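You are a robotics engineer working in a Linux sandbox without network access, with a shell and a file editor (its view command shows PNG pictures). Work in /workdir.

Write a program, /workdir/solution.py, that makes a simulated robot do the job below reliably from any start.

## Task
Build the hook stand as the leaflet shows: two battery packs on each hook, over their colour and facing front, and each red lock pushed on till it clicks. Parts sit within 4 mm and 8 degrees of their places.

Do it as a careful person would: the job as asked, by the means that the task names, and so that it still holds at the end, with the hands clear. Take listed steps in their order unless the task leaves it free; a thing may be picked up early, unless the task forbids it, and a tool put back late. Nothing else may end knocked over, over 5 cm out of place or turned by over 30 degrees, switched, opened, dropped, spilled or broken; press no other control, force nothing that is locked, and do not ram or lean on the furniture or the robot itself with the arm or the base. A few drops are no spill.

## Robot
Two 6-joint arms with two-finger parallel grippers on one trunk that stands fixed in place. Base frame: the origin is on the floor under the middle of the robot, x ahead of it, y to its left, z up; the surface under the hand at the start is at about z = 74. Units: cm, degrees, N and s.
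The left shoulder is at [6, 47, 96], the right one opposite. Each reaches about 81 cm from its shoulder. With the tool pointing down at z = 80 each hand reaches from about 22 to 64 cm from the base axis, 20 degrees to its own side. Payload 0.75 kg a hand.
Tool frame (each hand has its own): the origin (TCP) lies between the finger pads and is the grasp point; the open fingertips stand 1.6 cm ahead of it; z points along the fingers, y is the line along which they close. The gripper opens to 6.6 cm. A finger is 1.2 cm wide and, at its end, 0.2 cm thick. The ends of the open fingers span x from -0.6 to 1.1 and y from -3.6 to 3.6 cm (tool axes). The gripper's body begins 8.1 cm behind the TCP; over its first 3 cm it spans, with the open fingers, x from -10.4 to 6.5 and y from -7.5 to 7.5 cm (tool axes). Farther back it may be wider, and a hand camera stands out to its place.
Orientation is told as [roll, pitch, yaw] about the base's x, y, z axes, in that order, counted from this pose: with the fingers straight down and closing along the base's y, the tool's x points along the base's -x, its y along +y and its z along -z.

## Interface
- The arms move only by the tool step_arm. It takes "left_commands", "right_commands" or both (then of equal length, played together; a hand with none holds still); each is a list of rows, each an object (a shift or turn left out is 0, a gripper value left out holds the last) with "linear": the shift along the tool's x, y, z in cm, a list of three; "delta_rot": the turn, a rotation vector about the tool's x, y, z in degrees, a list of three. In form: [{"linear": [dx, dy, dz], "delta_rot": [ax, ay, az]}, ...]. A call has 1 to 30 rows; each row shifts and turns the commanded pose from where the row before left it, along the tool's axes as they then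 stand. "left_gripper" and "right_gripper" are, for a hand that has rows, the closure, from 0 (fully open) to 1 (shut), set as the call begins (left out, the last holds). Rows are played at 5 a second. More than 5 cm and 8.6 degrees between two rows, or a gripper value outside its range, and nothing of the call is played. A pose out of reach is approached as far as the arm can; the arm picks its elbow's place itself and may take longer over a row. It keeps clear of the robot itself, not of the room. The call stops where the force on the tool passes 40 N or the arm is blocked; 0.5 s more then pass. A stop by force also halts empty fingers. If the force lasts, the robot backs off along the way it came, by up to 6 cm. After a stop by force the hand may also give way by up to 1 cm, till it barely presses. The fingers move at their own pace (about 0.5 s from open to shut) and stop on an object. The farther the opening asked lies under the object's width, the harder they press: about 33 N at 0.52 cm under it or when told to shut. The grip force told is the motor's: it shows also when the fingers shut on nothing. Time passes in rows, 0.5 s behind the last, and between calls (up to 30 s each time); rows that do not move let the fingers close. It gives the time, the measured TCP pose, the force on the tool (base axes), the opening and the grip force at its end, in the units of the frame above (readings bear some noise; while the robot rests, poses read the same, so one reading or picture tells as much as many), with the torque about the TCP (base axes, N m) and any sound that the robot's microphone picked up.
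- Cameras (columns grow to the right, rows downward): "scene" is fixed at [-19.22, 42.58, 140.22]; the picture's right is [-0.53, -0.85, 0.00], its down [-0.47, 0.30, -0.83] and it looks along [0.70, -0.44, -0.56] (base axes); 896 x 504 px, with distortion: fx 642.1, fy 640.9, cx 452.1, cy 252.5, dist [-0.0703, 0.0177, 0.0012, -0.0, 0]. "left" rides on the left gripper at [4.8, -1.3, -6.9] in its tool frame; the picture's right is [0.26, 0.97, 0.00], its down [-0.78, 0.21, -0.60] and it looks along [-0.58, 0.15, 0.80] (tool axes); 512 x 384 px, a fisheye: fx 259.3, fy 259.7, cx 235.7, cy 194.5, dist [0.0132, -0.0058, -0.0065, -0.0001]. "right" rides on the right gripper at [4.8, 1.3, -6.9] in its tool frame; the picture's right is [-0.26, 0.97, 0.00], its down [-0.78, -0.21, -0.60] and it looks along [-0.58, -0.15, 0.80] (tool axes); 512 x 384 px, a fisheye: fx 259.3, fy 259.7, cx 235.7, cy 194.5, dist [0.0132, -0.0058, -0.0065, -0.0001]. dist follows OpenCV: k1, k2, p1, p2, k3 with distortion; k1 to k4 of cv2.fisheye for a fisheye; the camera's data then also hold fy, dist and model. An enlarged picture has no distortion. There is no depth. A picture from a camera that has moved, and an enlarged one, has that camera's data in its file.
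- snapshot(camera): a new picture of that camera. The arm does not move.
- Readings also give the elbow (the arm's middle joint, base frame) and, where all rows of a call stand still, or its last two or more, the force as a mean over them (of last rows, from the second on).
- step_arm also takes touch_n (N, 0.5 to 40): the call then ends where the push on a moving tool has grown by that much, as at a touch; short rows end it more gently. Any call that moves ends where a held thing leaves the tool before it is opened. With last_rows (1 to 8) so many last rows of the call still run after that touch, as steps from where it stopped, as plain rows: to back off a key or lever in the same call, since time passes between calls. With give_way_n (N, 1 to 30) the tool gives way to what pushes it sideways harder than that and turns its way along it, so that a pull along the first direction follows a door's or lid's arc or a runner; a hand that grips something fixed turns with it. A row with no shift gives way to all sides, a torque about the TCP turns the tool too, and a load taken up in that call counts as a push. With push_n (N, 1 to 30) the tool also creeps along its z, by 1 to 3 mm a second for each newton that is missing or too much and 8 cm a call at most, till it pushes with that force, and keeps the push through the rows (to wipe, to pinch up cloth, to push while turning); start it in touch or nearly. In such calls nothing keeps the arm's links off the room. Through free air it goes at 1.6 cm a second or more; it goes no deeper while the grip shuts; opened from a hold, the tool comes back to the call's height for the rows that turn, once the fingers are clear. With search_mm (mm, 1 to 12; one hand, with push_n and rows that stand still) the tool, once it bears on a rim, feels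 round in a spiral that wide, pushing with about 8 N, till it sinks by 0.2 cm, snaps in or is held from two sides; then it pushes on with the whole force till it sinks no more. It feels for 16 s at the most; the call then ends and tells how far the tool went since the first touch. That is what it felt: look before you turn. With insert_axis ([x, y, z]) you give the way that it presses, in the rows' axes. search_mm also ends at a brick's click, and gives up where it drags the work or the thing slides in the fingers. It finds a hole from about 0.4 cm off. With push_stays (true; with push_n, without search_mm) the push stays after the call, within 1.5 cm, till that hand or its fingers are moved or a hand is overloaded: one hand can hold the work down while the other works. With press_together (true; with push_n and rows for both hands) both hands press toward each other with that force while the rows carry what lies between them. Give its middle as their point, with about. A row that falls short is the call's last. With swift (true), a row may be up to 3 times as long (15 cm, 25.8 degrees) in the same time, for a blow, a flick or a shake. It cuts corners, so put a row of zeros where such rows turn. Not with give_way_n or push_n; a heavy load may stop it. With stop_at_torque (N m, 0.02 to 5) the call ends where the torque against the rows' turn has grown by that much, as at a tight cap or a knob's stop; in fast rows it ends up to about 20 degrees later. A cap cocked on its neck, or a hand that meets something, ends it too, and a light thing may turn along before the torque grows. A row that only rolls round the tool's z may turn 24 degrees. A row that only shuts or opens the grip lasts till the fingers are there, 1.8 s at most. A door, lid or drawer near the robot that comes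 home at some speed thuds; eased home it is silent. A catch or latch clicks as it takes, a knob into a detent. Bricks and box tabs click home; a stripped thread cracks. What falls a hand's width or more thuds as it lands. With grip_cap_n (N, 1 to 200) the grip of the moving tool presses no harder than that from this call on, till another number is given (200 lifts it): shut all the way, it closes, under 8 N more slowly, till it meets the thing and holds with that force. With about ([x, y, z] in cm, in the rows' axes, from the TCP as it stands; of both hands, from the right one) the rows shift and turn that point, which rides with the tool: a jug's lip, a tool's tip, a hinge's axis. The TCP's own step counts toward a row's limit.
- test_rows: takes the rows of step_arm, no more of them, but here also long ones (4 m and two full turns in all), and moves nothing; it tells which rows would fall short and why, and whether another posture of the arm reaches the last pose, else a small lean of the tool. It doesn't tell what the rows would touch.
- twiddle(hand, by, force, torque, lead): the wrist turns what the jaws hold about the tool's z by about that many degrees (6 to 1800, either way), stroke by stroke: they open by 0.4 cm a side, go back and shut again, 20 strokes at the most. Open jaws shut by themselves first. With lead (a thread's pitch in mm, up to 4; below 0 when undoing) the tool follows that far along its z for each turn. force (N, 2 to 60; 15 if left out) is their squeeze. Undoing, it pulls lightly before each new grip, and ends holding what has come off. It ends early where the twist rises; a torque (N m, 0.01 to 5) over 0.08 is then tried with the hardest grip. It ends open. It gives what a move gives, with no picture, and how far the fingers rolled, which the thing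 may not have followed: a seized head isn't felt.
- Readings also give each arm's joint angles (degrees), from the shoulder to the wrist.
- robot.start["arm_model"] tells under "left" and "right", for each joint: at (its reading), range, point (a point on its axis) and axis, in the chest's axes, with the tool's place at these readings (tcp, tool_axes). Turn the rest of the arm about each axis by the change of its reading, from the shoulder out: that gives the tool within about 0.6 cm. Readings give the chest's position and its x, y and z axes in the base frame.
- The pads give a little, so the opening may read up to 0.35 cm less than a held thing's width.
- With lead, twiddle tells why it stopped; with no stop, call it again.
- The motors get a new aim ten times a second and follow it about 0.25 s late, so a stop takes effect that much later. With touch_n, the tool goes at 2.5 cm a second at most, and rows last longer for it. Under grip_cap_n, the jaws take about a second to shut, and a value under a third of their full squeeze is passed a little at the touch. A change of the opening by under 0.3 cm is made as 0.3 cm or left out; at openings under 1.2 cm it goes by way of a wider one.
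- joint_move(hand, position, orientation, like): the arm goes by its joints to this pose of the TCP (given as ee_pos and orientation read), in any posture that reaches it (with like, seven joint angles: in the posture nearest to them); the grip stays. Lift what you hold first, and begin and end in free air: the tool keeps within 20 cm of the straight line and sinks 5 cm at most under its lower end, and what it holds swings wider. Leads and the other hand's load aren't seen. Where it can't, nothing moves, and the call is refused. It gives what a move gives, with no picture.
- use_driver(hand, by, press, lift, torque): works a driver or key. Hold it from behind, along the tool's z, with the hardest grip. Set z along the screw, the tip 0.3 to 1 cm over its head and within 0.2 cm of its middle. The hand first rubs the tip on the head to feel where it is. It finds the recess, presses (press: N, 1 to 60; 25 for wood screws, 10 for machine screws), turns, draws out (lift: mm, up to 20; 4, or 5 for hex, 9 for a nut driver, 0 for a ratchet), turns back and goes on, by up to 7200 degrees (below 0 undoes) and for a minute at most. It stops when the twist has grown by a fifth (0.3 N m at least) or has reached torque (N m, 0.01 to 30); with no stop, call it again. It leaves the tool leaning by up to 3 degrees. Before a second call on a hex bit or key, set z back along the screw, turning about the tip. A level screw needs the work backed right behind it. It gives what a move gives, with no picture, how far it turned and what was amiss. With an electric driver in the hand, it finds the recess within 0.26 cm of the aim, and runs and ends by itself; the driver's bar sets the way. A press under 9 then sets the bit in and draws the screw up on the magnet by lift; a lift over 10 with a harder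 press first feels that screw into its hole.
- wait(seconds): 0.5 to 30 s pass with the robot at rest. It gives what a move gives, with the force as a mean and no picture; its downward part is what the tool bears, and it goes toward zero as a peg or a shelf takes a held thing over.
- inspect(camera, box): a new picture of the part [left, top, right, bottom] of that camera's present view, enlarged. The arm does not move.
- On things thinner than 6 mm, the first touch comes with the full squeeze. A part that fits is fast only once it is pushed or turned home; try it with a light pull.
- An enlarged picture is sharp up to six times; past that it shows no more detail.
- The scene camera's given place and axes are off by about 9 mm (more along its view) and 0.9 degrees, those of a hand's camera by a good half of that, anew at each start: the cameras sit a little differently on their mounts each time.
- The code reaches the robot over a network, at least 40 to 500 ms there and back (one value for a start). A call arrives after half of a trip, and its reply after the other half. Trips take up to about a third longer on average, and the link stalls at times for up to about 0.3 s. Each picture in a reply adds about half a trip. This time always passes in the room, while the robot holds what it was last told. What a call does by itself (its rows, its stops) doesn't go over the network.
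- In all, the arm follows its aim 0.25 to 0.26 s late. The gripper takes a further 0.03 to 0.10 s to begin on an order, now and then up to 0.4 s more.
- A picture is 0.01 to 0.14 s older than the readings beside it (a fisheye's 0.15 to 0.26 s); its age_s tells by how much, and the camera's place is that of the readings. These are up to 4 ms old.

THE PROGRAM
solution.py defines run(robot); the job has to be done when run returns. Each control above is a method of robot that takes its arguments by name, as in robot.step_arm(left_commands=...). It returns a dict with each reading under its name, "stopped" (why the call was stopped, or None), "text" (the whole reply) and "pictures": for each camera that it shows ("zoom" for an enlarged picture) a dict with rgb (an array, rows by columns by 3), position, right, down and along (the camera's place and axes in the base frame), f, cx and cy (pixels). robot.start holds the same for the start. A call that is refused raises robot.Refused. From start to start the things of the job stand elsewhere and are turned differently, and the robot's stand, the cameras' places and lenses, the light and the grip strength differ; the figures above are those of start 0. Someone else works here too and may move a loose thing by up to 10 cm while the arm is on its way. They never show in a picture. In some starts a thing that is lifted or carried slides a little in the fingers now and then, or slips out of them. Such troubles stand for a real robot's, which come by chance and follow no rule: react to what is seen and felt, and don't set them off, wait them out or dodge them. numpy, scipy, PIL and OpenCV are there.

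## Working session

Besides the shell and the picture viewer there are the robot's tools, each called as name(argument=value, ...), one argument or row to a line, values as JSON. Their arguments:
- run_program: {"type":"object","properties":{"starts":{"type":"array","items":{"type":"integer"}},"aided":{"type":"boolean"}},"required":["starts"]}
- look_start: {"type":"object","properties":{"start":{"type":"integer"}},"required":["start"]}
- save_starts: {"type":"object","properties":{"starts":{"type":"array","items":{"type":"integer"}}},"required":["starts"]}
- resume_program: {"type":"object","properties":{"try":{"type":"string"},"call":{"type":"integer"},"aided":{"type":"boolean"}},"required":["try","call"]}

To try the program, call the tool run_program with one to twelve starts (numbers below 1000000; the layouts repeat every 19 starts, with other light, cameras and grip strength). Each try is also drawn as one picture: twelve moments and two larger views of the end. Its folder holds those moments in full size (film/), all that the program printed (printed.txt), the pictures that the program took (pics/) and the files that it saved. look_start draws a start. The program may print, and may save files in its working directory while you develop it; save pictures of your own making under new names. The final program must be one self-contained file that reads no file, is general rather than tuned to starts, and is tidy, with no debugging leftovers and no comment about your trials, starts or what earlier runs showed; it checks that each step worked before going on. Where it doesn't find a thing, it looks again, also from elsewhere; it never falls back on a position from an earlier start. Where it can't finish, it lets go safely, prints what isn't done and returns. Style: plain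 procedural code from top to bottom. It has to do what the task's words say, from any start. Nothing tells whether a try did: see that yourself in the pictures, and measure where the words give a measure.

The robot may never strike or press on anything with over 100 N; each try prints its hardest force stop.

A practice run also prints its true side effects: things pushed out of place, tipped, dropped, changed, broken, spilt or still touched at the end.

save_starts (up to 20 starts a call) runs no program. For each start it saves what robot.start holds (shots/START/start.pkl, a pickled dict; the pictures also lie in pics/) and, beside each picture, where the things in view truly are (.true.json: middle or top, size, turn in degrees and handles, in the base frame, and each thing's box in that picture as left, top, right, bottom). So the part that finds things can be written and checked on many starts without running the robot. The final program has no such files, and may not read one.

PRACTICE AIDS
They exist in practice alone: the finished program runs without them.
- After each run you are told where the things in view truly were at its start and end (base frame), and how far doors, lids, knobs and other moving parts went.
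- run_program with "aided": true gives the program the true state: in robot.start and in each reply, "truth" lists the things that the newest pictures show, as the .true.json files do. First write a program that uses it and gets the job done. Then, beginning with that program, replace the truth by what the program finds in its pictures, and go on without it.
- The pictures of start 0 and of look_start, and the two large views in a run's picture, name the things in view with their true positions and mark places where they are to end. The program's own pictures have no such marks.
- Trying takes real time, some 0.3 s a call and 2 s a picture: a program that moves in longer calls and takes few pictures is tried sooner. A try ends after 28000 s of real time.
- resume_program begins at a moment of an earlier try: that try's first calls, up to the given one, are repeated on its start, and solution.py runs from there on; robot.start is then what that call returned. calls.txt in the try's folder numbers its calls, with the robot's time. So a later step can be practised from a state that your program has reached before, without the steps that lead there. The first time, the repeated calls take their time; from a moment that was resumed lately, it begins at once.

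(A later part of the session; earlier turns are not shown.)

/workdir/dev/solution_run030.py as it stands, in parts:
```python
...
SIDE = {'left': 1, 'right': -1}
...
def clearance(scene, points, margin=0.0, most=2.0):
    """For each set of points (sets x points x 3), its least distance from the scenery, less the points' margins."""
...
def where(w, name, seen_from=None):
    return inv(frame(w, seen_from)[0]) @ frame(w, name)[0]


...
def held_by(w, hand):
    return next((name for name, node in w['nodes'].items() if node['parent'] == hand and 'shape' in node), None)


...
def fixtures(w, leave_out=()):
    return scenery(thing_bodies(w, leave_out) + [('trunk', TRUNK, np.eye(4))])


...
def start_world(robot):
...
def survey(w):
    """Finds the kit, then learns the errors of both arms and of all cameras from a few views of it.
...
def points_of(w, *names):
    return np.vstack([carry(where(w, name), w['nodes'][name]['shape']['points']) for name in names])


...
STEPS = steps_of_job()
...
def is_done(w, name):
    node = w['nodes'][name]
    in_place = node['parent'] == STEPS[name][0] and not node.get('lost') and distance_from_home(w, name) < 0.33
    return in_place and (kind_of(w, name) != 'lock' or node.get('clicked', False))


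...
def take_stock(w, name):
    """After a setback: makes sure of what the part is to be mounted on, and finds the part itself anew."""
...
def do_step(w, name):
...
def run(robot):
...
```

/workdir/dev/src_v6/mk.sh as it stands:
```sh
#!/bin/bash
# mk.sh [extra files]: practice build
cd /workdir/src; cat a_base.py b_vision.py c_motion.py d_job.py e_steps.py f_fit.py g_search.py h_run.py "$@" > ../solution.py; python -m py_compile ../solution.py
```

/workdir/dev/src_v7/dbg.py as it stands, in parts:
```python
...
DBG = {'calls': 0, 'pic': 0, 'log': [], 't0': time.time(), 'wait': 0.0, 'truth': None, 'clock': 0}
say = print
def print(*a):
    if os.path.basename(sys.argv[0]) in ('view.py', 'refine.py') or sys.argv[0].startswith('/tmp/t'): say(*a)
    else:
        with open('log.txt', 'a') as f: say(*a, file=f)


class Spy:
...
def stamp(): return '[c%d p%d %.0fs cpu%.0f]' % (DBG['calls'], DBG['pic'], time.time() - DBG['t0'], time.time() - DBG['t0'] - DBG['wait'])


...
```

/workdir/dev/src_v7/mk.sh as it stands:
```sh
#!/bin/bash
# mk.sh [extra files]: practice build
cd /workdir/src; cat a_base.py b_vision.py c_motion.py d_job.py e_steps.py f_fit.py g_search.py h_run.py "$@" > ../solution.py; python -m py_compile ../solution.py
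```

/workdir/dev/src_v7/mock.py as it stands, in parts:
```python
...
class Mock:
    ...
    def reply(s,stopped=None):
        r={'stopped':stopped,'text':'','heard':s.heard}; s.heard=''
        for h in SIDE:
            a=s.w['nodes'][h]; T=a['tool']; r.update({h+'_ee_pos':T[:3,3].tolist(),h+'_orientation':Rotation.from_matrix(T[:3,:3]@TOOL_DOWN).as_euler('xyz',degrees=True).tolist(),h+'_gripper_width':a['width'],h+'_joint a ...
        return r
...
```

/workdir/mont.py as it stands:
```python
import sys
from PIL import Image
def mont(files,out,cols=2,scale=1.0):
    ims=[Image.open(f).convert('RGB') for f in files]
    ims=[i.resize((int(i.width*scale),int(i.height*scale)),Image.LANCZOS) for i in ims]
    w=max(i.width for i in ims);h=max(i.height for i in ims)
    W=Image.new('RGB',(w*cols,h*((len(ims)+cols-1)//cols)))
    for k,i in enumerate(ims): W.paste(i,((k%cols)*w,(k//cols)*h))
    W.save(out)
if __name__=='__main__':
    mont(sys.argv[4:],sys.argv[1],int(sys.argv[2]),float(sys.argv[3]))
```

run_program(
  starts=[221,222,223,224,225,226,227,228,229,230,231,232],
)

```text
start 221: the program ran to its end; ended at 2024 s after 1017 calls; force stops 0; side effects: none; picture: runs/030_start221/film.png
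truly, at the start (base frame, cm): notched crossbar middle [30.8, -5.0, 76.3], turned -90.0 degrees; display hook middle [50.3, -27.2, 79.5], turned -90.0 degrees; battery pack middle [54.3, 34.5, 79.5], turned -90.0 degrees; battery pack middle [43.3, 17.3, 79.5], turned -90.0 degrees; display hook middle [50.3, -33.0, 79.5], turned -90.0 degrees; battery pack middle [54.3, 25.9, 79.5], turned -90.0 degrees; battery pack middle [32.3, 34.5, 79.5], turned -90.0 degrees; display hook middle [50.3, -38.8, 79.5], turned -90.0 degrees; battery pack middle [43.3, 25.9, 79.5], turned -90.0 degrees; battery pack middle [32.3, 17.3, 79.5], turned -90.0 degrees; display hook middle [50.3, -44.6, 79.5], turned -90.0 degrees; battery pack middle [54.3, 17.3, 79.5], turned -90.0 degrees; battery pack middle [43.3, 34.5, 79.5], turned -90.0 degrees; stop lock middle [37.3, -27.2, 75.7], turned -90.0 degrees; stop lock middle [37.3, -33.0, 75.7], turned -90.0 degrees; stop lock middle [37.3, -38.8, 75.7], turned -90.0 degrees
truly, at the end (base frame, cm): notched crossbar middle [50.6, -5.0, 90.9], turned -90.0 degrees; display hook middle [46.6, 5.9, 90.9], turned -90.0 degrees; battery pack middle [45.2, 5.9, 86.4], turned -90.0 degrees; battery pack middle [47.8, 5.9, 86.4], turned -90.0 degrees; display hook middle [46.6, -1.3, 90.9], turned -90.0 degrees; battery pack middle [45.2, -1.3, 86.4], turned -90.0 degrees; battery pack middle [47.5, -1.3, 86.4], turned -90.0 degrees; display hook middle [46.6, -8.7, 90.9], turned -90.0 degrees; battery pack middle [45.3, -8.7, 86.4], turned -90.0 degrees; battery pack middle [47.7, -8.7, 86.4], turned -90.0 degrees; display hook middle [46.6, -16.0, 90.9], turned -90.0 degrees; battery pack middle [45.3, -16.0, 86.4], turned -90.0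 degrees; battery pack middle [47.6, -16.0, 86.4], turned -90.0 degrees; stop lock middle [41.8, 5.9, 90.2], turned 90.0 degrees; stop lock middle [41.8, -1.3, 90.2], turned -90.0 degrees; stop lock middle [41.8, -8.7, 90.2], turned -90.0 degrees
The hook stand is built.

start 222: the program ran to its end; ended at 2367 s after 1317 calls; force stops 0; side effects: none; picture: runs/030_start222/film.png
truly, at the start (base frame, cm): notched crossbar middle [33.4, 3.1, 74.8], turned 80.0 degrees; display hook middle [60.3, -27.2, 79.5], turned -90.0 degrees; battery pack middle [64.3, 34.5, 79.5], turned -90.0 degrees; battery pack middle [53.3, 17.3, 79.5], turned -90.0 degrees; display hook middle [60.3, -33.0, 79.5], turned -90.0 degrees; battery pack middle [64.3, 25.9, 79.5], turned -90.0 degrees; battery pack middle [42.3, 34.5, 79.5], turned -90.0 degrees; display hook middle [60.3, -38.8, 79.5], turned -90.0 degrees; battery pack middle [53.3, 25.9, 79.5], turned -90.0 degrees; battery pack middle [42.3, 17.3, 79.5], turned -90.0 degrees; display hook middle [60.3, -44.6, 79.5], turned -90.0 degrees; battery pack middle [64.3, 17.3, 79.5], turned -90.0 degrees; battery pack middle [53.3, 34.5, 79.5], turned -90.0 degrees; stop lock middle [47.3, -27.2, 75.7], turned -90.0 degrees; stop lock middle [47.3, -33.0, 75.7], turned -90.0 degrees; stop lock middle [47.3, -38.8, 75.7], turned -90.0 degrees
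truly, at the end (base frame, cm): notched crossbar middle [60.8, -4.8, 90.9], turned -90.0 degrees; display hook middle [56.7, 6.2, 90.9], turned -90.0 degrees; battery pack middle [55.3, 6.2, 86.4], turned -90.0 degrees; battery pack middle [57.7, 6.2, 86.4], turned -90.0 degrees; display hook middle [56.7, -1.1, 90.9], turned -90.0 degrees; battery pack middle [55.2, -1.1, 86.4], turned -90.0 degrees; battery pack middle [57.7, -1.1, 86.4], turned -90.0 degrees; display hook middle [56.7, -8.4, 90.9], turned -90.0 degrees; battery pack middle [55.4, -8.4, 86.4], turned -90.0 degrees; battery pack middle [57.8, -8.4, 86.4], turned -90.0 degrees; display hook middle [56.7, -15.8, 90.9], turned -90.0 degrees; battery pack middle [55.3, -15.8, 86.4], turned -90.0 degrees; battery pack middle [57.7, -15.8, 86.4], turned -90.0 degrees; stop lock middle [51.9, 6.2, 90.2], turned 90.0 degrees; stop lock middle [51.9, -1.1, 90.2], turned -90.0 degrees; stop lock middle [51.9, -8.4, 90.2], turned -90.0 degrees
The hook stand is built.

start 223: the program ran to its end; ended at 1881 s after 1065 calls; force stops 0; side effects: none; picture: runs/030_start223/film.png
truly, at the start (base frame, cm): notched crossbar middle [30.8, -10.0, 76.3], turned -90.0 degrees; display hook middle [50.3, -32.2, 79.5], turned -90.0 degrees; battery pack middle [54.3, 29.5, 79.5], turned -90.0 degrees; battery pack middle [43.3, 12.3, 79.5], turned -90.0 degrees; display hook middle [50.3, -38.0, 79.5], turned -90.0 degrees; battery pack middle [54.3, 20.9, 79.5], turned -90.0 degrees; battery pack middle [32.3, 29.5, 79.5], turned -90.0 degrees; display hook middle [50.3, -43.8, 79.5], turned -90.0 degrees; battery pack middle [43.3, 20.9, 79.5], turned -90.0 degrees; battery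 pack middle [32.3, 12.3, 79.5], turned -90.0 degrees; display hook middle [50.3, -49.6, 79.5], turned -90.0 degrees; battery pack middle [54.3, 12.3, 79.5], turned -90.0 degrees; battery pack middle [43.3, 29.5, 79.5], turned -90.0 degrees; stop lock middle [37.3, -32.2, 75.7], turned -90.0 degrees; stop lock middle [37.3, -38.0, 75.7], turned -90.0 degrees; stop lock middle [37.3, -43.8, 75.7], turned -90.0 degrees
truly, at the end (base frame, cm): notched crossbar middle [50.6, -9.9, 90.9], turned 90.0 degrees; display hook middle [46.6, 1.4, 90.9], turned -90.0 degrees; battery pack middle [45.2, 1.4, 86.4], turned -90.0 degrees; battery pack middle [47.6, 1.4, 86.4], turned -90.0 degrees; display hook middle [46.6, -6.0, 90.9], turned -90.0 degrees; battery pack middle [45.3, -6.0, 86.4], turned -90.0 degrees; battery pack middle [47.6, -6.0, 86.4], turned -90.0 degrees; display hook middle [46.6, -13.5, 90.9], turned -90.0 degrees; battery pack middle [45.2, -13.5, 86.4], turned -90.0 degrees; battery pack middle [47.6, -13.5, 86.4], turned -90.0 degrees; display hook middle [46.6, -20.9, 90.9], turned -90.0 degrees; battery pack middle [45.1, -20.9, 86.4], turned -90.0 degrees; battery pack middle [47.6, -20.9, 86.4], turned -91.0 degrees; stop lock middle [41.8, 1.4, 90.2], turned -90.0 degrees; stop lock middle [41.8, -6.0, 90.2], turned -90.0 degrees; stop lock middle [41.8, -13.5, 90.2], turned -90.0 degrees
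The hook stand is built.

start 224: the program ran to its end; ended at 1975 s after 1011 calls; force stops 0; side effects: none; picture: runs/030_start224/film.png
truly, at the start (base frame, cm): notched crossbar middle [30.8, 5.0, 76.3], turned -90.0 degrees; display hook middle [50.3, -17.2, 79.5], turned -90.0 degrees; battery pack middle [54.3, 44.5, 79.5], turned -90.0 degrees; battery pack middle [43.3, 27.3, 79.5], turned -90.0 degrees; display hook middle [50.3, -23.0, 79.5], turned -90.0 degrees; battery pack middle [54.3, 35.9, 79.5], turned -90.0 degrees; battery pack middle [32.3, 44.5, 79.5], turned -90.0 degrees; display hook middle [50.3, -28.8, 79.5], turned -90.0 degrees; battery pack middle [43.3, 35.9, 79.5], turned -90.0 degrees; battery pack middle [32.3, 27.3, 79.5], turned -90.0 degrees; display hook middle [50.3, -34.6, 79.5], turned -90.0 degrees; battery pack middle [54.3, 27.3, 79.5], turned -90.0 degrees; battery pack middle [43.3, 44.5, 79.5], turned -90.0 degrees; stop lock middle [37.3, -17.2, 75.7], turned -90.0 degrees; stop lock middle [37.3, -23.0, 75.7], turned -90.0 degrees; stop lock middle [37.3, -28.8, 75.7], turned -90.0 degrees
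truly, at the end (base frame, cm): notched crossbar middle [50.7, 4.9, 90.9], turned 90.0 degrees; display hook middle [46.6, 16.1, 90.9], turned -90.0 degrees; battery pack middle [45.2, 16.1, 86.4], turned -90.0 degrees; battery pack middle [47.6, 16.1, 86.4], turned -90.0 degrees; display hook middle [46.6, 8.6, 90.9], turned -90.0 degrees; battery pack middle [45.4, 8.6, 86.4], turned -90.0 degrees; battery pack middle [47.7, 8.6, 86.4], turned -90.0 degrees; display hook middle [46.6, 1.2, 90.9], turned -90.0 degrees; battery pack middle [45.3, 1.2, 86.4], turned -90.0 degrees; battery pack middle [47.8, 1.2, 86.4], turned -90.0 degrees; display hook middle [46.6, -6.3, 90.9], turned -90.0 degrees; battery pack middle [45.2, -6.3, 86.4], turned -90.0 degrees; battery pack middle [47.7, -6.3, 86.4], turned -90.0 degrees; stop lock middle [41.9, 16.1, 90.2], turned 89.0 degrees; stop lock middle [41.9, 8.6, 90.2], turned 87.0 degrees; stop lock middle [41.9, 1.2, 90.2], turned -90.0 degrees
The hook stand is built.

start 225: the program ran to its end; ended at 2030 s after 1111 calls; force stops 0; side effects: none; picture: runs/030_start225/film.png
truly, at the start (base frame, cm): notched crossbar middle [40.8, 0.0, 76.3], turned -90.0 degrees; display hook middle [60.3, -22.2, 79.5], turned -90.0 degrees; battery pack middle [64.3, 39.5, 79.5], turned -90.0 degrees; battery pack middle [53.3, 22.3, 79.5], turned -90.0 degrees; display hook middle [60.3, -28.0, 79.5], turned -90.0 degrees; battery pack middle [64.3, 30.9, 79.5], turned -90.0 degrees; battery pack middle [42.3, 39.5, 79.5], turned -90.0 degrees; display hook middle [60.3, -33.8, 79.5], turned -90.0 degrees; battery pack middle [53.3, 30.9, 79.5], turned -90.0 degrees; battery pack middle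 [42.3, 22.3, 79.5], turned -90.0 degrees; display hook middle [60.3, -39.6, 79.5], turned -90.0 degrees; battery pack middle [64.3, 22.3, 79.5], turned -90.0 degrees; battery pack middle [53.3, 39.5, 79.5], turned -90.0 degrees; stop lock middle [47.3, -22.2, 75.7], turned -90.0 degrees; stop lock middle [47.3, -28.0, 75.7], turned -90.0 degrees; stop lock middle [47.3, -33.8, 75.7], turned -90.0 degrees
truly, at the end (base frame, cm): notched crossbar middle [60.6, 0.1, 90.9], turned -90.0 degrees; display hook middle [56.6, 11.2, 90.9], turned -90.0 degrees; battery pack middle [55.2, 11.2, 86.4], turned -90.0 degrees; battery pack middle [57.6, 11.2, 86.4], turned -90.0 degrees; display hook middle [56.6, 3.9, 90.9], turned -90.0 degrees; battery pack middle [55.2, 3.9, 86.4], turned -90.0 degrees; battery pack middle [57.7, 3.9, 86.4], turned -90.0 degrees; display hook middle [56.6, -3.6, 90.9], turned -90.0 degrees; battery pack middle [55.3, -3.6, 86.4], turned -90.0 degrees; battery pack middle [57.7, -3.5, 86.4], turned -90.0 degrees; display hook middle [56.6, -11.0, 90.9], turned -90.0 degrees; battery pack middle [55.2, -10.9, 86.4], turned -90.0 degrees; battery pack middle [57.7, -10.9, 86.4], turned -90.0 degrees; stop lock middle [51.8, 11.2, 90.2], turned -89.0 degrees; stop lock middle [51.8, 3.9, 90.2], turned 90.0 degrees; stop lock middle [51.8, -3.6, 90.2], turned -90.0 degrees
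The hook stand is built.

start 226: the program ran to its end; ended at 1984 s after 1025 calls; force stops 0; side effects: none; picture: runs/030_start226/film.png
truly, at the start (base frame, cm): notched crossbar middle [30.8, 0.0, 76.3], turned -90.0 degrees; display hook middle [50.3, -22.2, 79.5], turned -90.0 degrees; battery pack middle [54.3, 39.5, 79.5], turned -90.0 degrees; battery pack middle [43.3, 22.3, 79.5], turned -90.0 degrees; display hook middle [50.3, -28.0, 79.5], turned -90.0 degrees; battery pack middle [54.3, 30.9, 79.5], turned -90.0 degrees; battery pack middle [32.3, 39.5, 79.5], turned -90.0 degrees; display hook middle [50.3, -33.8, 79.5], turned -90.0 degrees; battery pack middle [43.3, 30.9, 79.5], turned -90.0 degrees; battery pack middle [32.3, 22.3, 79.5], turned -90.0 degrees; display hook middle [50.3, -39.6, 79.5], turned -90.0 degrees; battery pack middle [54.3, 22.3, 79.5], turned -90.0 degrees; battery pack middle [43.3, 39.5, 79.5], turned -90.0 degrees; stop lock middle [37.3, -22.2, 75.7], turned -90.0 degrees; stop lock middle [37.3, -28.0, 75.7], turned -90.0 degrees; stop lock middle [37.3, -33.8, 75.7], turned -90.0 degrees
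truly, at the end (base frame, cm): notched crossbar middle [50.6, 0.1, 90.9], turned -90.0 degrees; display hook middle [46.6, 11.1, 90.9], turned -90.0 degrees; battery pack middle [45.2, 11.1, 86.4], turned -90.0 degrees; battery pack middle [47.7, 11.1, 86.4], turned -90.0 degrees; display hook middle [46.6, 3.9, 90.9], turned -90.0 degrees; battery pack middle [45.3, 3.9, 86.4], turned -90.0 degrees; battery pack middle [47.6, 3.9, 86.4], turned -90.0 degrees; display hook middle [46.6, -3.6, 90.9], turned -90.0 degrees; battery pack middle [45.2, -3.6, 86.4], turned -90.0 degrees; battery pack middle [47.8, -3.6, 86.4], turned -90.0 degrees; display hook middle [46.6, -10.9, 90.9], turned -90.0 degrees; battery pack middle [45.2, -10.9, 86.4], turned -90.0 degrees; battery pack middle [47.7, -10.9, 86.4], turned -90.0 degrees; stop lock middle [41.8, 11.1, 90.2], turned 90.0 degrees; stop lock middle [41.8, 3.9, 90.2], turned 87.0 degrees; stop lock middle [41.8, -3.6, 90.2], turned -90.0 degrees
The hook stand is built.

start 227: the program ran to its end; ended at 2214 s after 1078 calls; force stops 0; side effects: none; picture: runs/030_start227/film.png
truly, at the start (base frame, cm): notched crossbar middle [41.6, -3.5, 76.3], turned -97.0 degrees; display hook middle [65.3, -17.2, 79.5], turned -90.0 degrees; battery pack middle [69.3, 44.5, 79.5], turned -90.0 degrees; battery pack middle [58.3, 27.3, 79.5], turned -90.0 degrees; display hook middle [65.3, -23.0, 79.5], turned -90.0 degrees; battery pack middle [69.3, 35.9, 79.5], turned -90.0 degrees; battery pack middle [47.3, 44.5, 79.5], turned -90.0 degrees; display hook middle [65.3, -28.8, 79.5], turned -90.0 degrees; battery pack middle [58.3, 35.9, 79.5], turned -90.0 degrees; battery pack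 middle [47.3, 27.3, 79.5], turned -90.0 degrees; display hook middle [65.3, -34.6, 79.5], turned -90.0 degrees; battery pack middle [69.3, 27.3, 79.5], turned -90.0 degrees; battery pack middle [58.3, 44.5, 79.5], turned -90.0 degrees; stop lock middle [52.3, -17.2, 75.7], turned -90.0 degrees; stop lock middle [52.3, -23.0, 75.7], turned -90.0 degrees; stop lock middle [52.3, -28.8, 75.7], turned -90.0 degrees
truly, at the end (base frame, cm): notched crossbar middle [65.7, 5.0, 90.9], turned -90.0 degrees; display hook middle [61.6, 16.1, 90.9], turned -90.0 degrees; battery pack middle [60.2, 16.1, 86.4], turned -90.0 degrees; battery pack middle [62.7, 16.1, 86.4], turned -90.0 degrees; display hook middle [61.6, 8.6, 90.9], turned -90.0 degrees; battery pack middle [60.3, 8.6, 86.4], turned -90.0 degrees; battery pack middle [62.6, 8.5, 86.4], turned -90.0 degrees; display hook middle [61.6, 1.4, 90.9], turned -90.0 degrees; battery pack middle [60.1, 1.4, 86.4], turned -90.0 degrees; battery pack middle [62.6, 1.4, 86.4], turned -90.0 degrees; display hook middle [61.6, -6.0, 90.9], turned -90.0 degrees; battery pack middle [60.3, -6.0, 86.4], turned -90.0 degrees; battery pack middle [62.6, -6.0, 86.4], turned -90.0 degrees; stop lock middle [56.8, 16.1, 90.2], turned 90.0 degrees; stop lock middle [56.8, 8.6, 90.2], turned 90.0 degrees; stop lock middle [56.8, 1.4, 90.2], turned -90.0 degrees
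The hook stand is built.

start 228: the program ran to its end; ended at 1847 s after 1182 calls; force stops 0; side effects: none; picture: runs/030_start228/film.png
truly, at the start (base frame, cm): notched crossbar middle [35.8, -5.0, 76.3], turned -90.0 degrees; display hook middle [55.3, -27.2, 79.5], turned -90.0 degrees; battery pack middle [59.3, 34.5, 79.5], turned -90.0 degrees; battery pack middle [48.3, 17.3, 79.5], turned -90.0 degrees; display hook middle [55.3, -33.0, 79.5], turned -90.0 degrees; battery pack middle [59.3, 25.9, 79.5], turned -90.0 degrees; battery pack middle [37.3, 34.5, 79.5], turned -90.0 degrees; display hook middle [55.3, -38.8, 79.5], turned -90.0 degrees; battery pack middle [48.3, 25.9, 79.5], turned -90.0 degrees; battery pack middle [37.3, 17.3, 79.5], turned -90.0 degrees; display hook middle [55.3, -44.6, 79.5], turned -90.0 degrees; battery pack middle [59.3, 17.3, 79.5], turned -90.0 degrees; battery pack middle [48.3, 34.5, 79.5], turned -90.0 degrees; stop lock middle [42.3, -27.2, 75.7], turned -90.0 degrees; stop lock middle [42.3, -33.0, 75.7], turned -90.0 degrees; stop lock middle [42.3, -38.8, 75.7], turned -90.0 degrees
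truly, at the end (base frame, cm): notched crossbar middle [55.6, -4.9, 90.9], turned 90.0 degrees; display hook middle [51.5, 6.1, 90.9], turned -90.0 degrees; battery pack middle [50.2, 6.1, 86.4], turned -90.0 degrees; battery pack middle [52.6, 6.1, 86.4], turned -90.0 degrees; display hook middle [51.5, -1.1, 90.9], turned -90.0 degrees; battery pack middle [50.1, -1.1, 86.4], turned -90.0 degrees; battery pack middle [52.6, -1.1, 86.4], turned -90.0 degrees; display hook middle [51.5, -8.6, 90.9], turned -90.0 degrees; battery pack middle [50.2, -8.6, 86.4], turned -90.0 degrees; battery pack middle [52.5, -8.6, 86.4], turned -90.0 degrees; display hook middle [51.5, -15.9, 90.9], turned -90.0 degrees; battery pack middle [50.2, -15.9, 86.4], turned -90.0 degrees; battery pack middle [52.6, -15.9, 86.4], turned -90.0 degrees; stop lock middle [46.8, 6.1, 90.2], turned 90.0 degrees; stop lock middle [46.8, -1.1, 90.2], turned -90.0 degrees; stop lock middle [46.8, -8.6, 90.2], turned -90.0 degrees
The hook stand is built.

start 229: the program ran to its end; ended at 1822 s after 1087 calls; force stops 0; side effects: none; picture: runs/030_start229/film.png
truly, at the start (base frame, cm): notched crossbar middle [35.8, 4.4, 76.3], turned -90.0 degrees; display hook middle [55.2, -12.2, 79.4], turned -90.0 degrees; battery pack middle [59.3, 49.5, 79.5], turned -90.0 degrees; battery pack middle [48.3, 32.3, 79.5], turned -90.0 degrees; display hook middle [55.3, -18.0, 79.5], turned -90.0 degrees; battery pack middle [59.3, 40.9, 79.5], turned -90.0 degrees; battery pack middle [37.3, 49.5, 79.5], turned -90.0 degrees; display hook middle [55.2, -23.8, 79.4], turned -90.0 degrees; battery pack middle [48.3, 40.9, 79.5], turned -90.0 degrees; battery pack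 middle [37.3, 32.3, 79.5], turned -90.0 degrees; display hook middle [55.3, -29.6, 79.5], turned -90.0 degrees; battery pack middle [59.3, 32.3, 79.5], turned -90.0 degrees; battery pack middle [48.3, 49.5, 79.5], turned -90.0 degrees; stop lock middle [42.3, -12.2, 75.7], turned -90.0 degrees; stop lock middle [42.3, -18.0, 75.7], turned -90.0 degrees; stop lock middle [42.3, -23.8, 75.7], turned -90.0 degrees
truly, at the end (base frame, cm): notched crossbar middle [55.6, 9.9, 90.9], turned -90.0 degrees; display hook middle [51.5, 21.1, 90.9], turned -90.0 degrees; battery pack middle [50.3, 21.1, 86.4], turned -90.0 degrees; battery pack middle [52.6, 21.1, 86.4], turned -90.0 degrees; display hook middle [51.5, 13.6, 90.9], turned -90.0 degrees; battery pack middle [50.2, 13.6, 86.4], turned -90.0 degrees; battery pack middle [52.6, 13.6, 86.4], turned -90.0 degrees; display hook middle [51.5, 6.2, 90.9], turned -90.0 degrees; battery pack middle [50.2, 6.2, 86.4], turned -90.0 degrees; battery pack middle [52.6, 6.2, 86.4], turned -90.0 degrees; display hook middle [51.5, -1.1, 90.9], turned -90.0 degrees; battery pack middle [50.1, -1.1, 86.4], turned -90.0 degrees; battery pack middle [52.5, -1.1, 86.4], turned -90.0 degrees; stop lock middle [46.8, 21.1, 90.2], turned 90.0 degrees; stop lock middle [46.8, 13.6, 90.2], turned 90.0 degrees; stop lock middle [46.8, 6.2, 90.2], turned 90.0 degrees
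The hook stand is built.

start 230: the program ran to its end; ended at 1706 s after 1052 calls; force stops 0; side effects: none; picture: runs/030_start230/film.png
truly, at the start (base frame, cm): notched crossbar middle [40.8, 0.0, 76.3], turned -90.0 degrees; display hook middle [60.3, -22.2, 79.5], turned -90.0 degrees; battery pack middle [64.3, 39.5, 79.5], turned -90.0 degrees; battery pack middle [53.3, 22.3, 79.5], turned -90.0 degrees; display hook middle [60.3, -28.0, 79.5], turned -90.0 degrees; battery pack middle [64.3, 30.9, 79.5], turned -90.0 degrees; battery pack middle [42.3, 39.5, 79.5], turned -90.0 degrees; display hook middle [60.3, -33.8, 79.5], turned -90.0 degrees; battery pack middle [53.3, 30.9, 79.5], turned -90.0 degrees; battery pack middle [42.3, 22.3, 79.5], turned -90.0 degrees; display hook middle [60.3, -39.6, 79.5], turned -90.0 degrees; battery pack middle [64.3, 22.3, 79.5], turned -90.0 degrees; battery pack middle [53.3, 39.5, 79.5], turned -90.0 degrees; stop lock middle [47.3, -22.2, 75.7], turned -90.0 degrees; stop lock middle [47.3, -28.0, 75.7], turned -90.0 degrees; stop lock middle [47.3, -33.8, 75.7], turned -90.0 degrees
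truly, at the end (base frame, cm): notched crossbar middle [60.6, 0.1, 90.9], turned -90.0 degrees; display hook middle [56.5, 11.2, 90.9], turned -90.0 degrees; battery pack middle [55.2, 11.2, 86.4], turned -90.0 degrees; battery pack middle [57.5, 11.2, 86.4], turned -90.0 degrees; display hook middle [56.5, 3.7, 90.9], turned -90.0 degrees; battery pack middle [55.2, 3.7, 86.4], turned -90.0 degrees; battery pack middle [57.6, 3.7, 86.4], turned -90.0 degrees; display hook middle [56.5, -3.5, 90.9], turned -90.0 degrees; battery pack middle [55.2, -3.5, 86.4], turned -90.0 degrees; battery pack middle [57.6, -3.5, 86.4], turned -90.0 degrees; display hook middle [56.5, -10.9, 90.9], turned -90.0 degrees; battery pack middle [55.2, -10.9, 86.4], turned -90.0 degrees; battery pack middle [57.6, -10.9, 86.4], turned -90.0 degrees; stop lock middle [51.8, 11.2, 90.2], turned 90.0 degrees; stop lock middle [51.8, 3.7, 90.2], turned -90.0 degrees; stop lock middle [51.8, -3.5, 90.2], turned -90.0 degrees
The hook stand is built.

start 231: the program ran to its end; ended at 1874 s after 1054 calls; force stops 0; side effects: none; picture: runs/030_start231/film.png
truly, at the start (base frame, cm): notched crossbar middle [38.7, -15.8, 76.3], turned 93.0 degrees; display hook middle [60.3, -27.2, 79.5], turned -90.0 degrees; battery pack middle [64.3, 34.5, 79.5], turned -90.0 degrees; battery pack middle [53.3, 17.3, 79.5], turned -90.0 degrees; display hook middle [60.3, -33.0, 79.5], turned -90.0 degrees; battery pack middle [64.3, 25.9, 79.5], turned -90.0 degrees; battery pack middle [42.3, 34.5, 79.5], turned -90.0 degrees; display hook middle [60.3, -38.8, 79.5], turned -90.0 degrees; battery pack middle [53.3, 25.9, 79.5], turned -90.0 degrees; battery pack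 middle [42.3, 17.3, 79.5], turned -90.0 degrees; display hook middle [60.3, -44.6, 79.5], turned -90.0 degrees; battery pack middle [64.3, 17.3, 79.5], turned -90.0 degrees; battery pack middle [53.3, 34.5, 79.5], turned -90.0 degrees; stop lock middle [47.3, -27.2, 75.7], turned -90.0 degrees; stop lock middle [47.3, -33.0, 75.7], turned -90.0 degrees; stop lock middle [47.3, -38.8, 75.7], turned -90.0 degrees
truly, at the end (base frame, cm): notched crossbar middle [60.6, -4.9, 90.9], turned 90.0 degrees; display hook middle [56.6, 6.2, 90.9], turned -90.0 degrees; battery pack middle [55.2, 6.2, 86.4], turned -90.0 degrees; battery pack middle [57.6, 6.2, 86.4], turned -90.0 degrees; display hook middle [56.6, -1.1, 90.9], turned -90.0 degrees; battery pack middle [55.2, -1.1, 86.4], turned -90.0 degrees; battery pack middle [57.6, -1.1, 86.4], turned -90.0 degrees; display hook middle [56.6, -8.5, 90.9], turned -90.0 degrees; battery pack middle [55.2, -8.5, 86.4], turned -90.0 degrees; battery pack middle [57.6, -8.5, 86.4], turned -90.0 degrees; display hook middle [56.6, -15.9, 90.9], turned -90.0 degrees; battery pack middle [55.2, -15.9, 86.4], turned -90.0 degrees; battery pack middle [57.6, -15.9, 86.4], turned -90.0 degrees; stop lock middle [51.8, 6.2, 90.2], turned 89.0 degrees; stop lock middle [51.8, -1.1, 90.2], turned -90.0 degrees; stop lock middle [51.8, -8.5, 90.2], turned -90.0 degrees
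The hook stand is built.

start 232: the program ran to its end; ended at 1763 s after 1087 calls; force stops 0; side effects: none; picture: runs/030_start232/film.png
truly, at the start (base frame, cm): notched crossbar middle [31.7, -14.9, 76.3], turned 97.0 degrees; display hook middle [55.3, -22.2, 79.5], turned -90.0 degrees; battery pack middle [59.3, 39.5, 79.5], turned -90.0 degrees; battery pack middle [48.3, 22.3, 79.5], turned -90.0 degrees; display hook middle [55.3, -28.0, 79.5], turned -90.0 degrees; battery pack middle [59.3, 30.9, 79.5], turned -90.0 degrees; battery pack middle [37.3, 39.5, 79.5], turned -90.0 degrees; display hook middle [55.3, -33.8, 79.5], turned -90.0 degrees; battery pack middle [48.3, 30.9, 79.5], turned -90.0 degrees; battery pack middle [37.3, 22.3, 79.5], turned -90.0 degrees; display hook middle [55.3, -39.6, 79.5], turned -90.0 degrees; battery pack middle [59.3, 22.3, 79.5], turned -90.0 degrees; battery pack middle [48.3, 39.5, 79.5], turned -90.0 degrees; stop lock middle [42.3, -22.2, 75.7], turned -90.0 degrees; stop lock middle [42.3, -28.0, 75.7], turned -90.0 degrees; stop lock middle [42.3, -33.8, 75.7], turned -90.0 degrees
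truly, at the end (base frame, cm): notched crossbar middle [55.5, 0.0, 90.9], turned 90.0 degrees; display hook middle [51.4, 11.1, 90.9], turned -90.0 degrees; battery pack middle [50.0, 11.1, 86.4], turned -90.0 degrees; battery pack middle [52.6, 11.1, 86.4], turned -90.0 degrees; display hook middle [51.4, 3.8, 90.9], turned -90.0 degrees; battery pack middle [50.2, 3.8, 86.4], turned -90.0 degrees; battery pack middle [52.4, 3.8, 86.4], turned -90.0 degrees; display hook middle [51.4, -3.6, 90.9], turned -90.0 degrees; battery pack middle [50.0, -3.6, 86.4], turned -90.0 degrees; battery pack middle [52.5, -3.6, 86.4], turned -90.0 degrees; display hook middle [51.4, -11.0, 90.9], turned -90.0 degrees; battery pack middle [50.1, -11.0, 86.4], turned -90.0 degrees; battery pack middle [52.5, -11.0, 86.4], turned -90.0 degrees; stop lock middle [46.7, 11.1, 90.2], turned 90.0 degrees; stop lock middle [46.7, 3.8, 90.2], turned 90.0 degrees; stop lock middle [46.7, -3.6, 90.2], turned -90.0 degrees
The hook stand is built.
```

```bash
cd /workdir; F=""; for s in $(seq 221 232); do d=runs/030_start$s; echo "$s stops: $(( ($(grep -c joint_move $d/calls.txt) - 2) / 2 )) $(grep joint_move $d/calls.txt | tail -n +3 | awk 'NR%2==1{printf "%s ", $1}')"; F="$F $(ls $d/pics/*.png | sort -V | tail -1)"; done; echo $F | cut -c1-200; python mont.py /tmp/last.png 4 0.75 $F; cmp solution.py runs/030_start221/solution.py && echo same
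```

```text
221 stops: 0 
222 stops: 0 
223 stops: 1 705 
224 stops: 0 
225 stops: 0 
226 stops: 0 
227 stops: 0 
228 stops: 3 51 86 417 
229 stops: 0 
230 stops: 0 
231 stops: 0 
232 stops: 1 52 
runs/030_start221/pics/1082_zoom.png runs/030_start222/pics/1384_zoom.png runs/030_start223/pics/1126_zoom.png runs/030_start224/pics/1074_zoom.png runs/030_start225/pics/1176_zoom.png runs/030_start2
same
```

View /tmp/last.png

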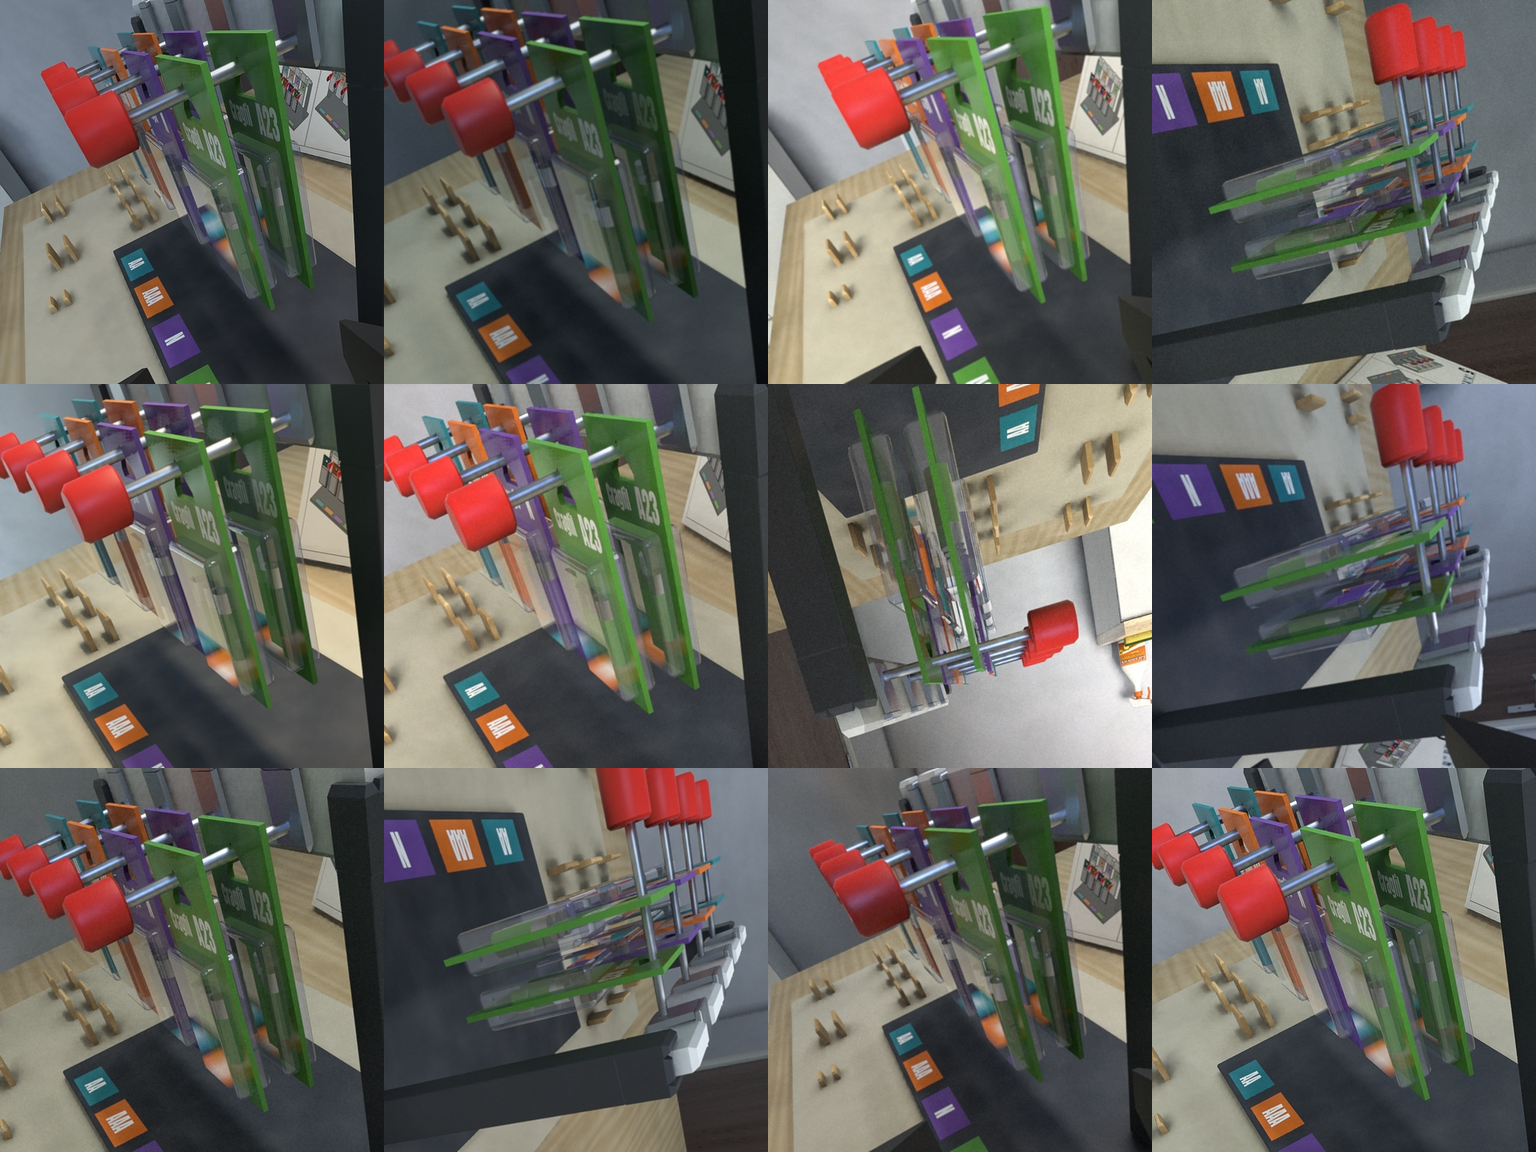

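```bash
cd /workdir; ls runs/030_start228/pics | sort -V | sed -n 1,60p | tr '\n' ' ' | cut -c1-700; echo; python - <<'EOF'
import glob,os,re,subprocess
def pics(s):
    return sorted(glob.glob('/workdir/runs/030_start%d/pics/*_zoom.png'%s),key=lambda f:int(os.path.basename(f).split('_')[0]))
out=[]
for s,c in ((223,705),(228,51),(228,86),(228,417),(232,52)):
    L=[l.split() for l in open('/workdir/runs/030_start%d/calls.txt'%s) if l[0].isdigit()]
    n=sum(l[-1]=='inspect' for l in L if int(l[0])<c); P=pics(s); print(s,c,n,len(P),sum(l[-1]=='inspect' for l in L))
    out+=[P[n-2],P[n],P[n+1],P[n+3]]
subprocess.run(['python','mont.py','/tmp/stops.png','4','0.45']+out)
EOF
```

```text
000_left.json 000_left.png 000_right.json 000_right.png 000_scene.json 000_scene.png 003_zoom.json 003_zoom.png 007_zoom.json 007_zoom.png 010_zoom.json 010_zoom.png 012_zoom.json 012_zoom.png 016_zoom.json 016_zoom.png 020_zoom.json 020_zoom.png 024_zoom.json 024_zoom.png 026_zoom.json 026_zoom.png 030_zoom.json 030_zoom.png 034_zoom.json 034_zoom.png 038_zoom.json 038_zoom.png 039_zoom.json 039_zoom.png 042_zoom.json 042_zoom.png 043_zoom.json 043_zoom.png 047_zoom.json 047_zoom.png 049_zoom.json 049_zoom.png 051_zoom.json 051_zoom.png 052_zoom.json 052_zoom.png 054_zoom.json 054_zoom.png 061_zoom.json 061_zoom.png 062_zoom.json 062_zoom.png 070_zoom.json 070_zoom.png 072_zoom.json 072_zoo

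223 705 362 517 517
228 51 21 574 574
228 86 38 574 574
228 417 206 574 574
232 52 21 537 537
```

View /tmp/stops.png

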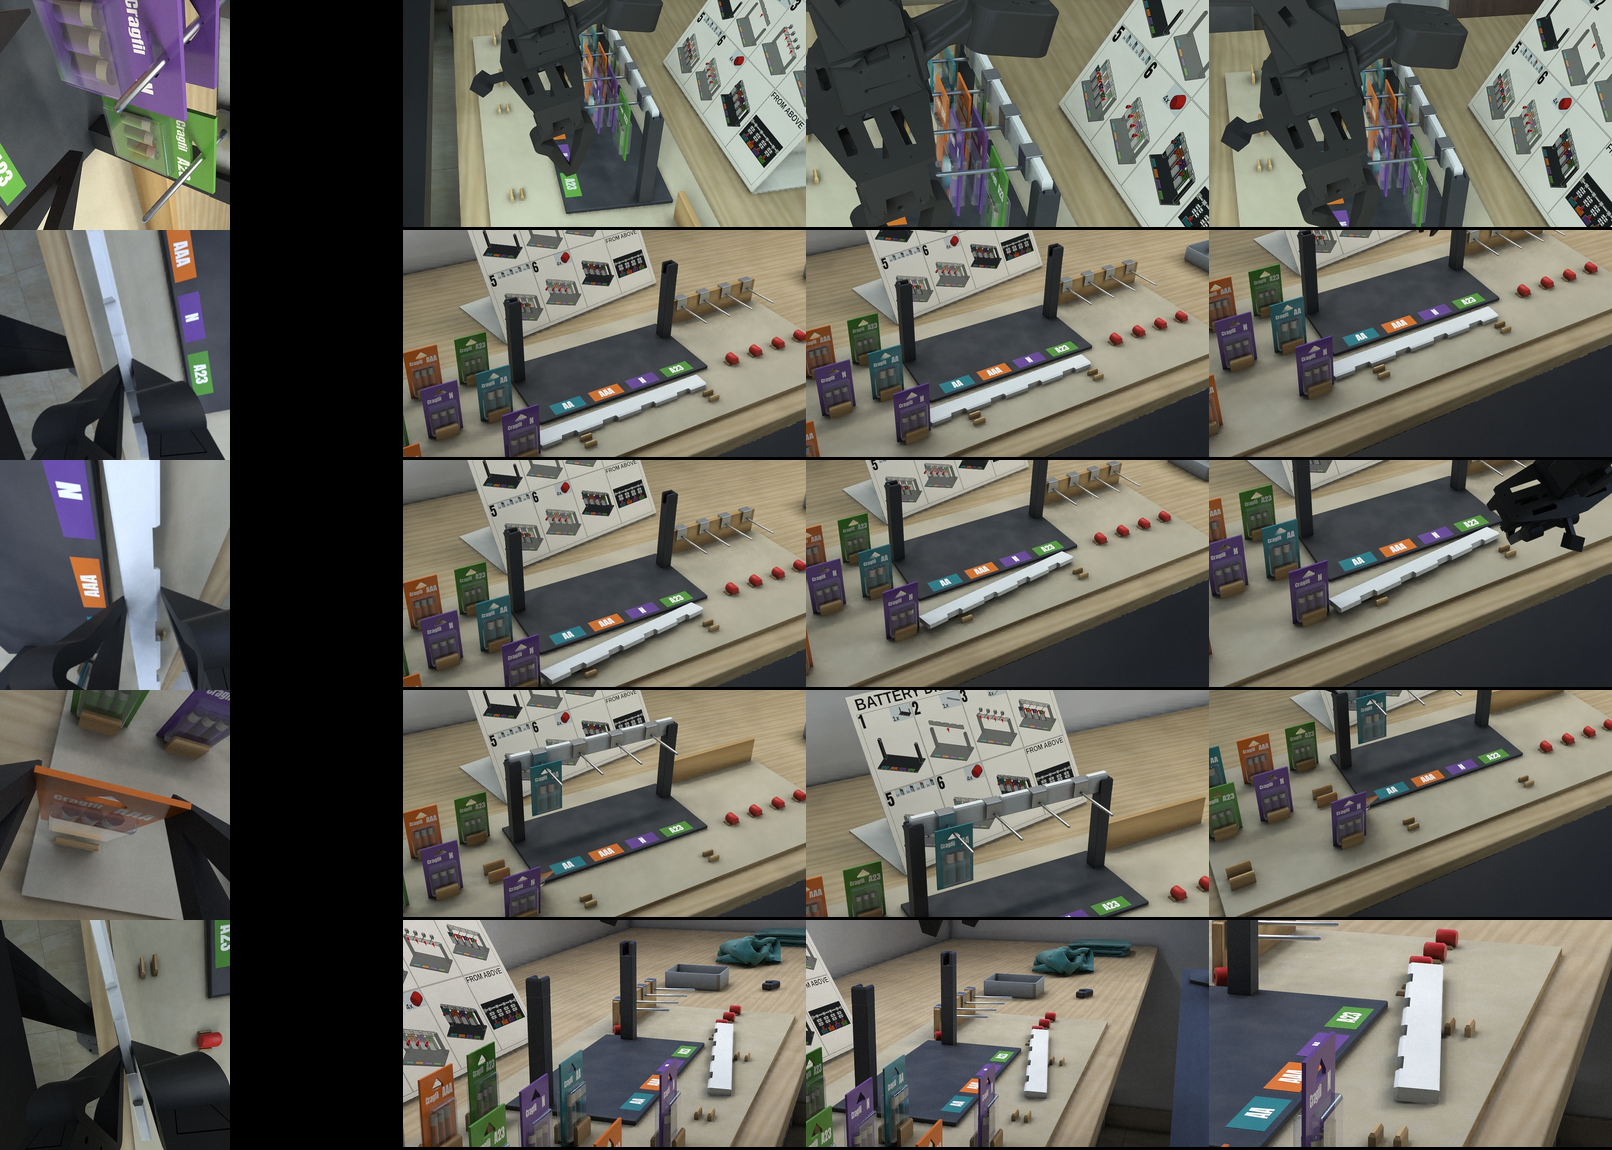

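View /workdir/runs/030_start222/film.png

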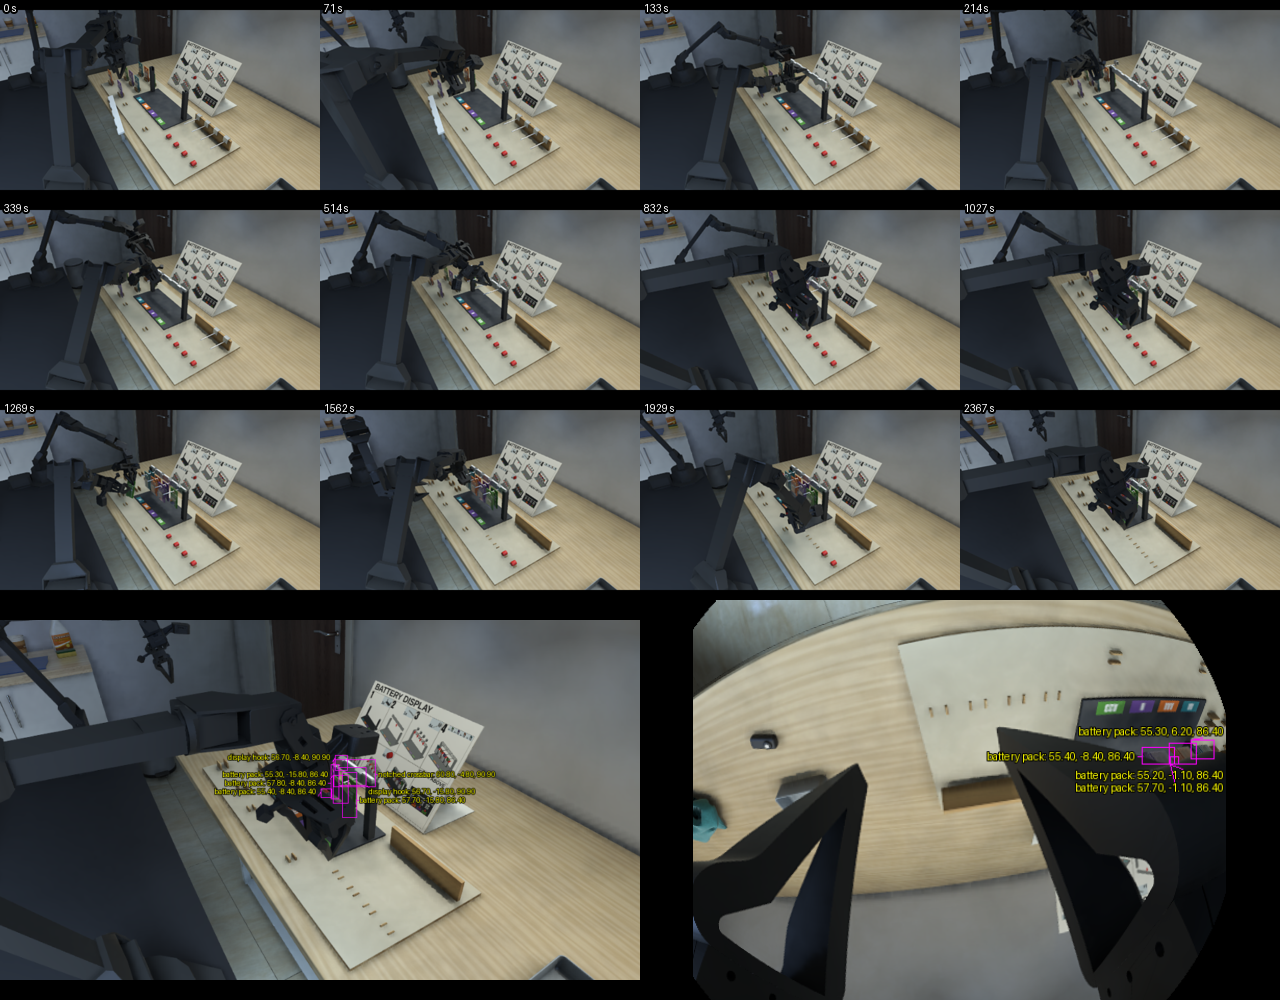

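```bash
cd /workdir/src; cat > x_g.py <<'EOF'


_send = send_rows


def send_rows(w, hand, rows, **options):
    load = held_by(w, hand)
    try:
        return _send(w, hand, rows, **options)
    except Setback as e:
        if load:
            room = clearance(fixtures(w, [load]), points_of(w, load)[None], most=9.0)[0]
            say('STOP', load, str(e)[:70], 'at', where(w, load, 'kit')[:3, 3], 'room %.1f' % room, 'force', DBG.get('stop force'))
        raise


_take = take_readings


def take_readings(w, reply):
    if reply.get('stopped'): DBG['stop force'] = [reply[h + '_contact_force'] for h in SIDE]
    return _take(w, reply)


def run(robot):
    w = start_world(Spy(robot)); survey(w)
    for name in list(STEPS)[1:]: del STEPS[name]
    w['nodes']['crossbar']['lost'] = True
    for attempt in range(6):
        try:
            if attempt: take_stock(w, 'crossbar')
            do_step(w, 'crossbar'); break
        except Setback as e:
            print('SETBACK', e, stamp())
    say('done', is_done(w, 'crossbar'), 'attempts', attempt + 1)
EOF
./mk.sh dbg.py x_g.py
```

```text
(no output)
```

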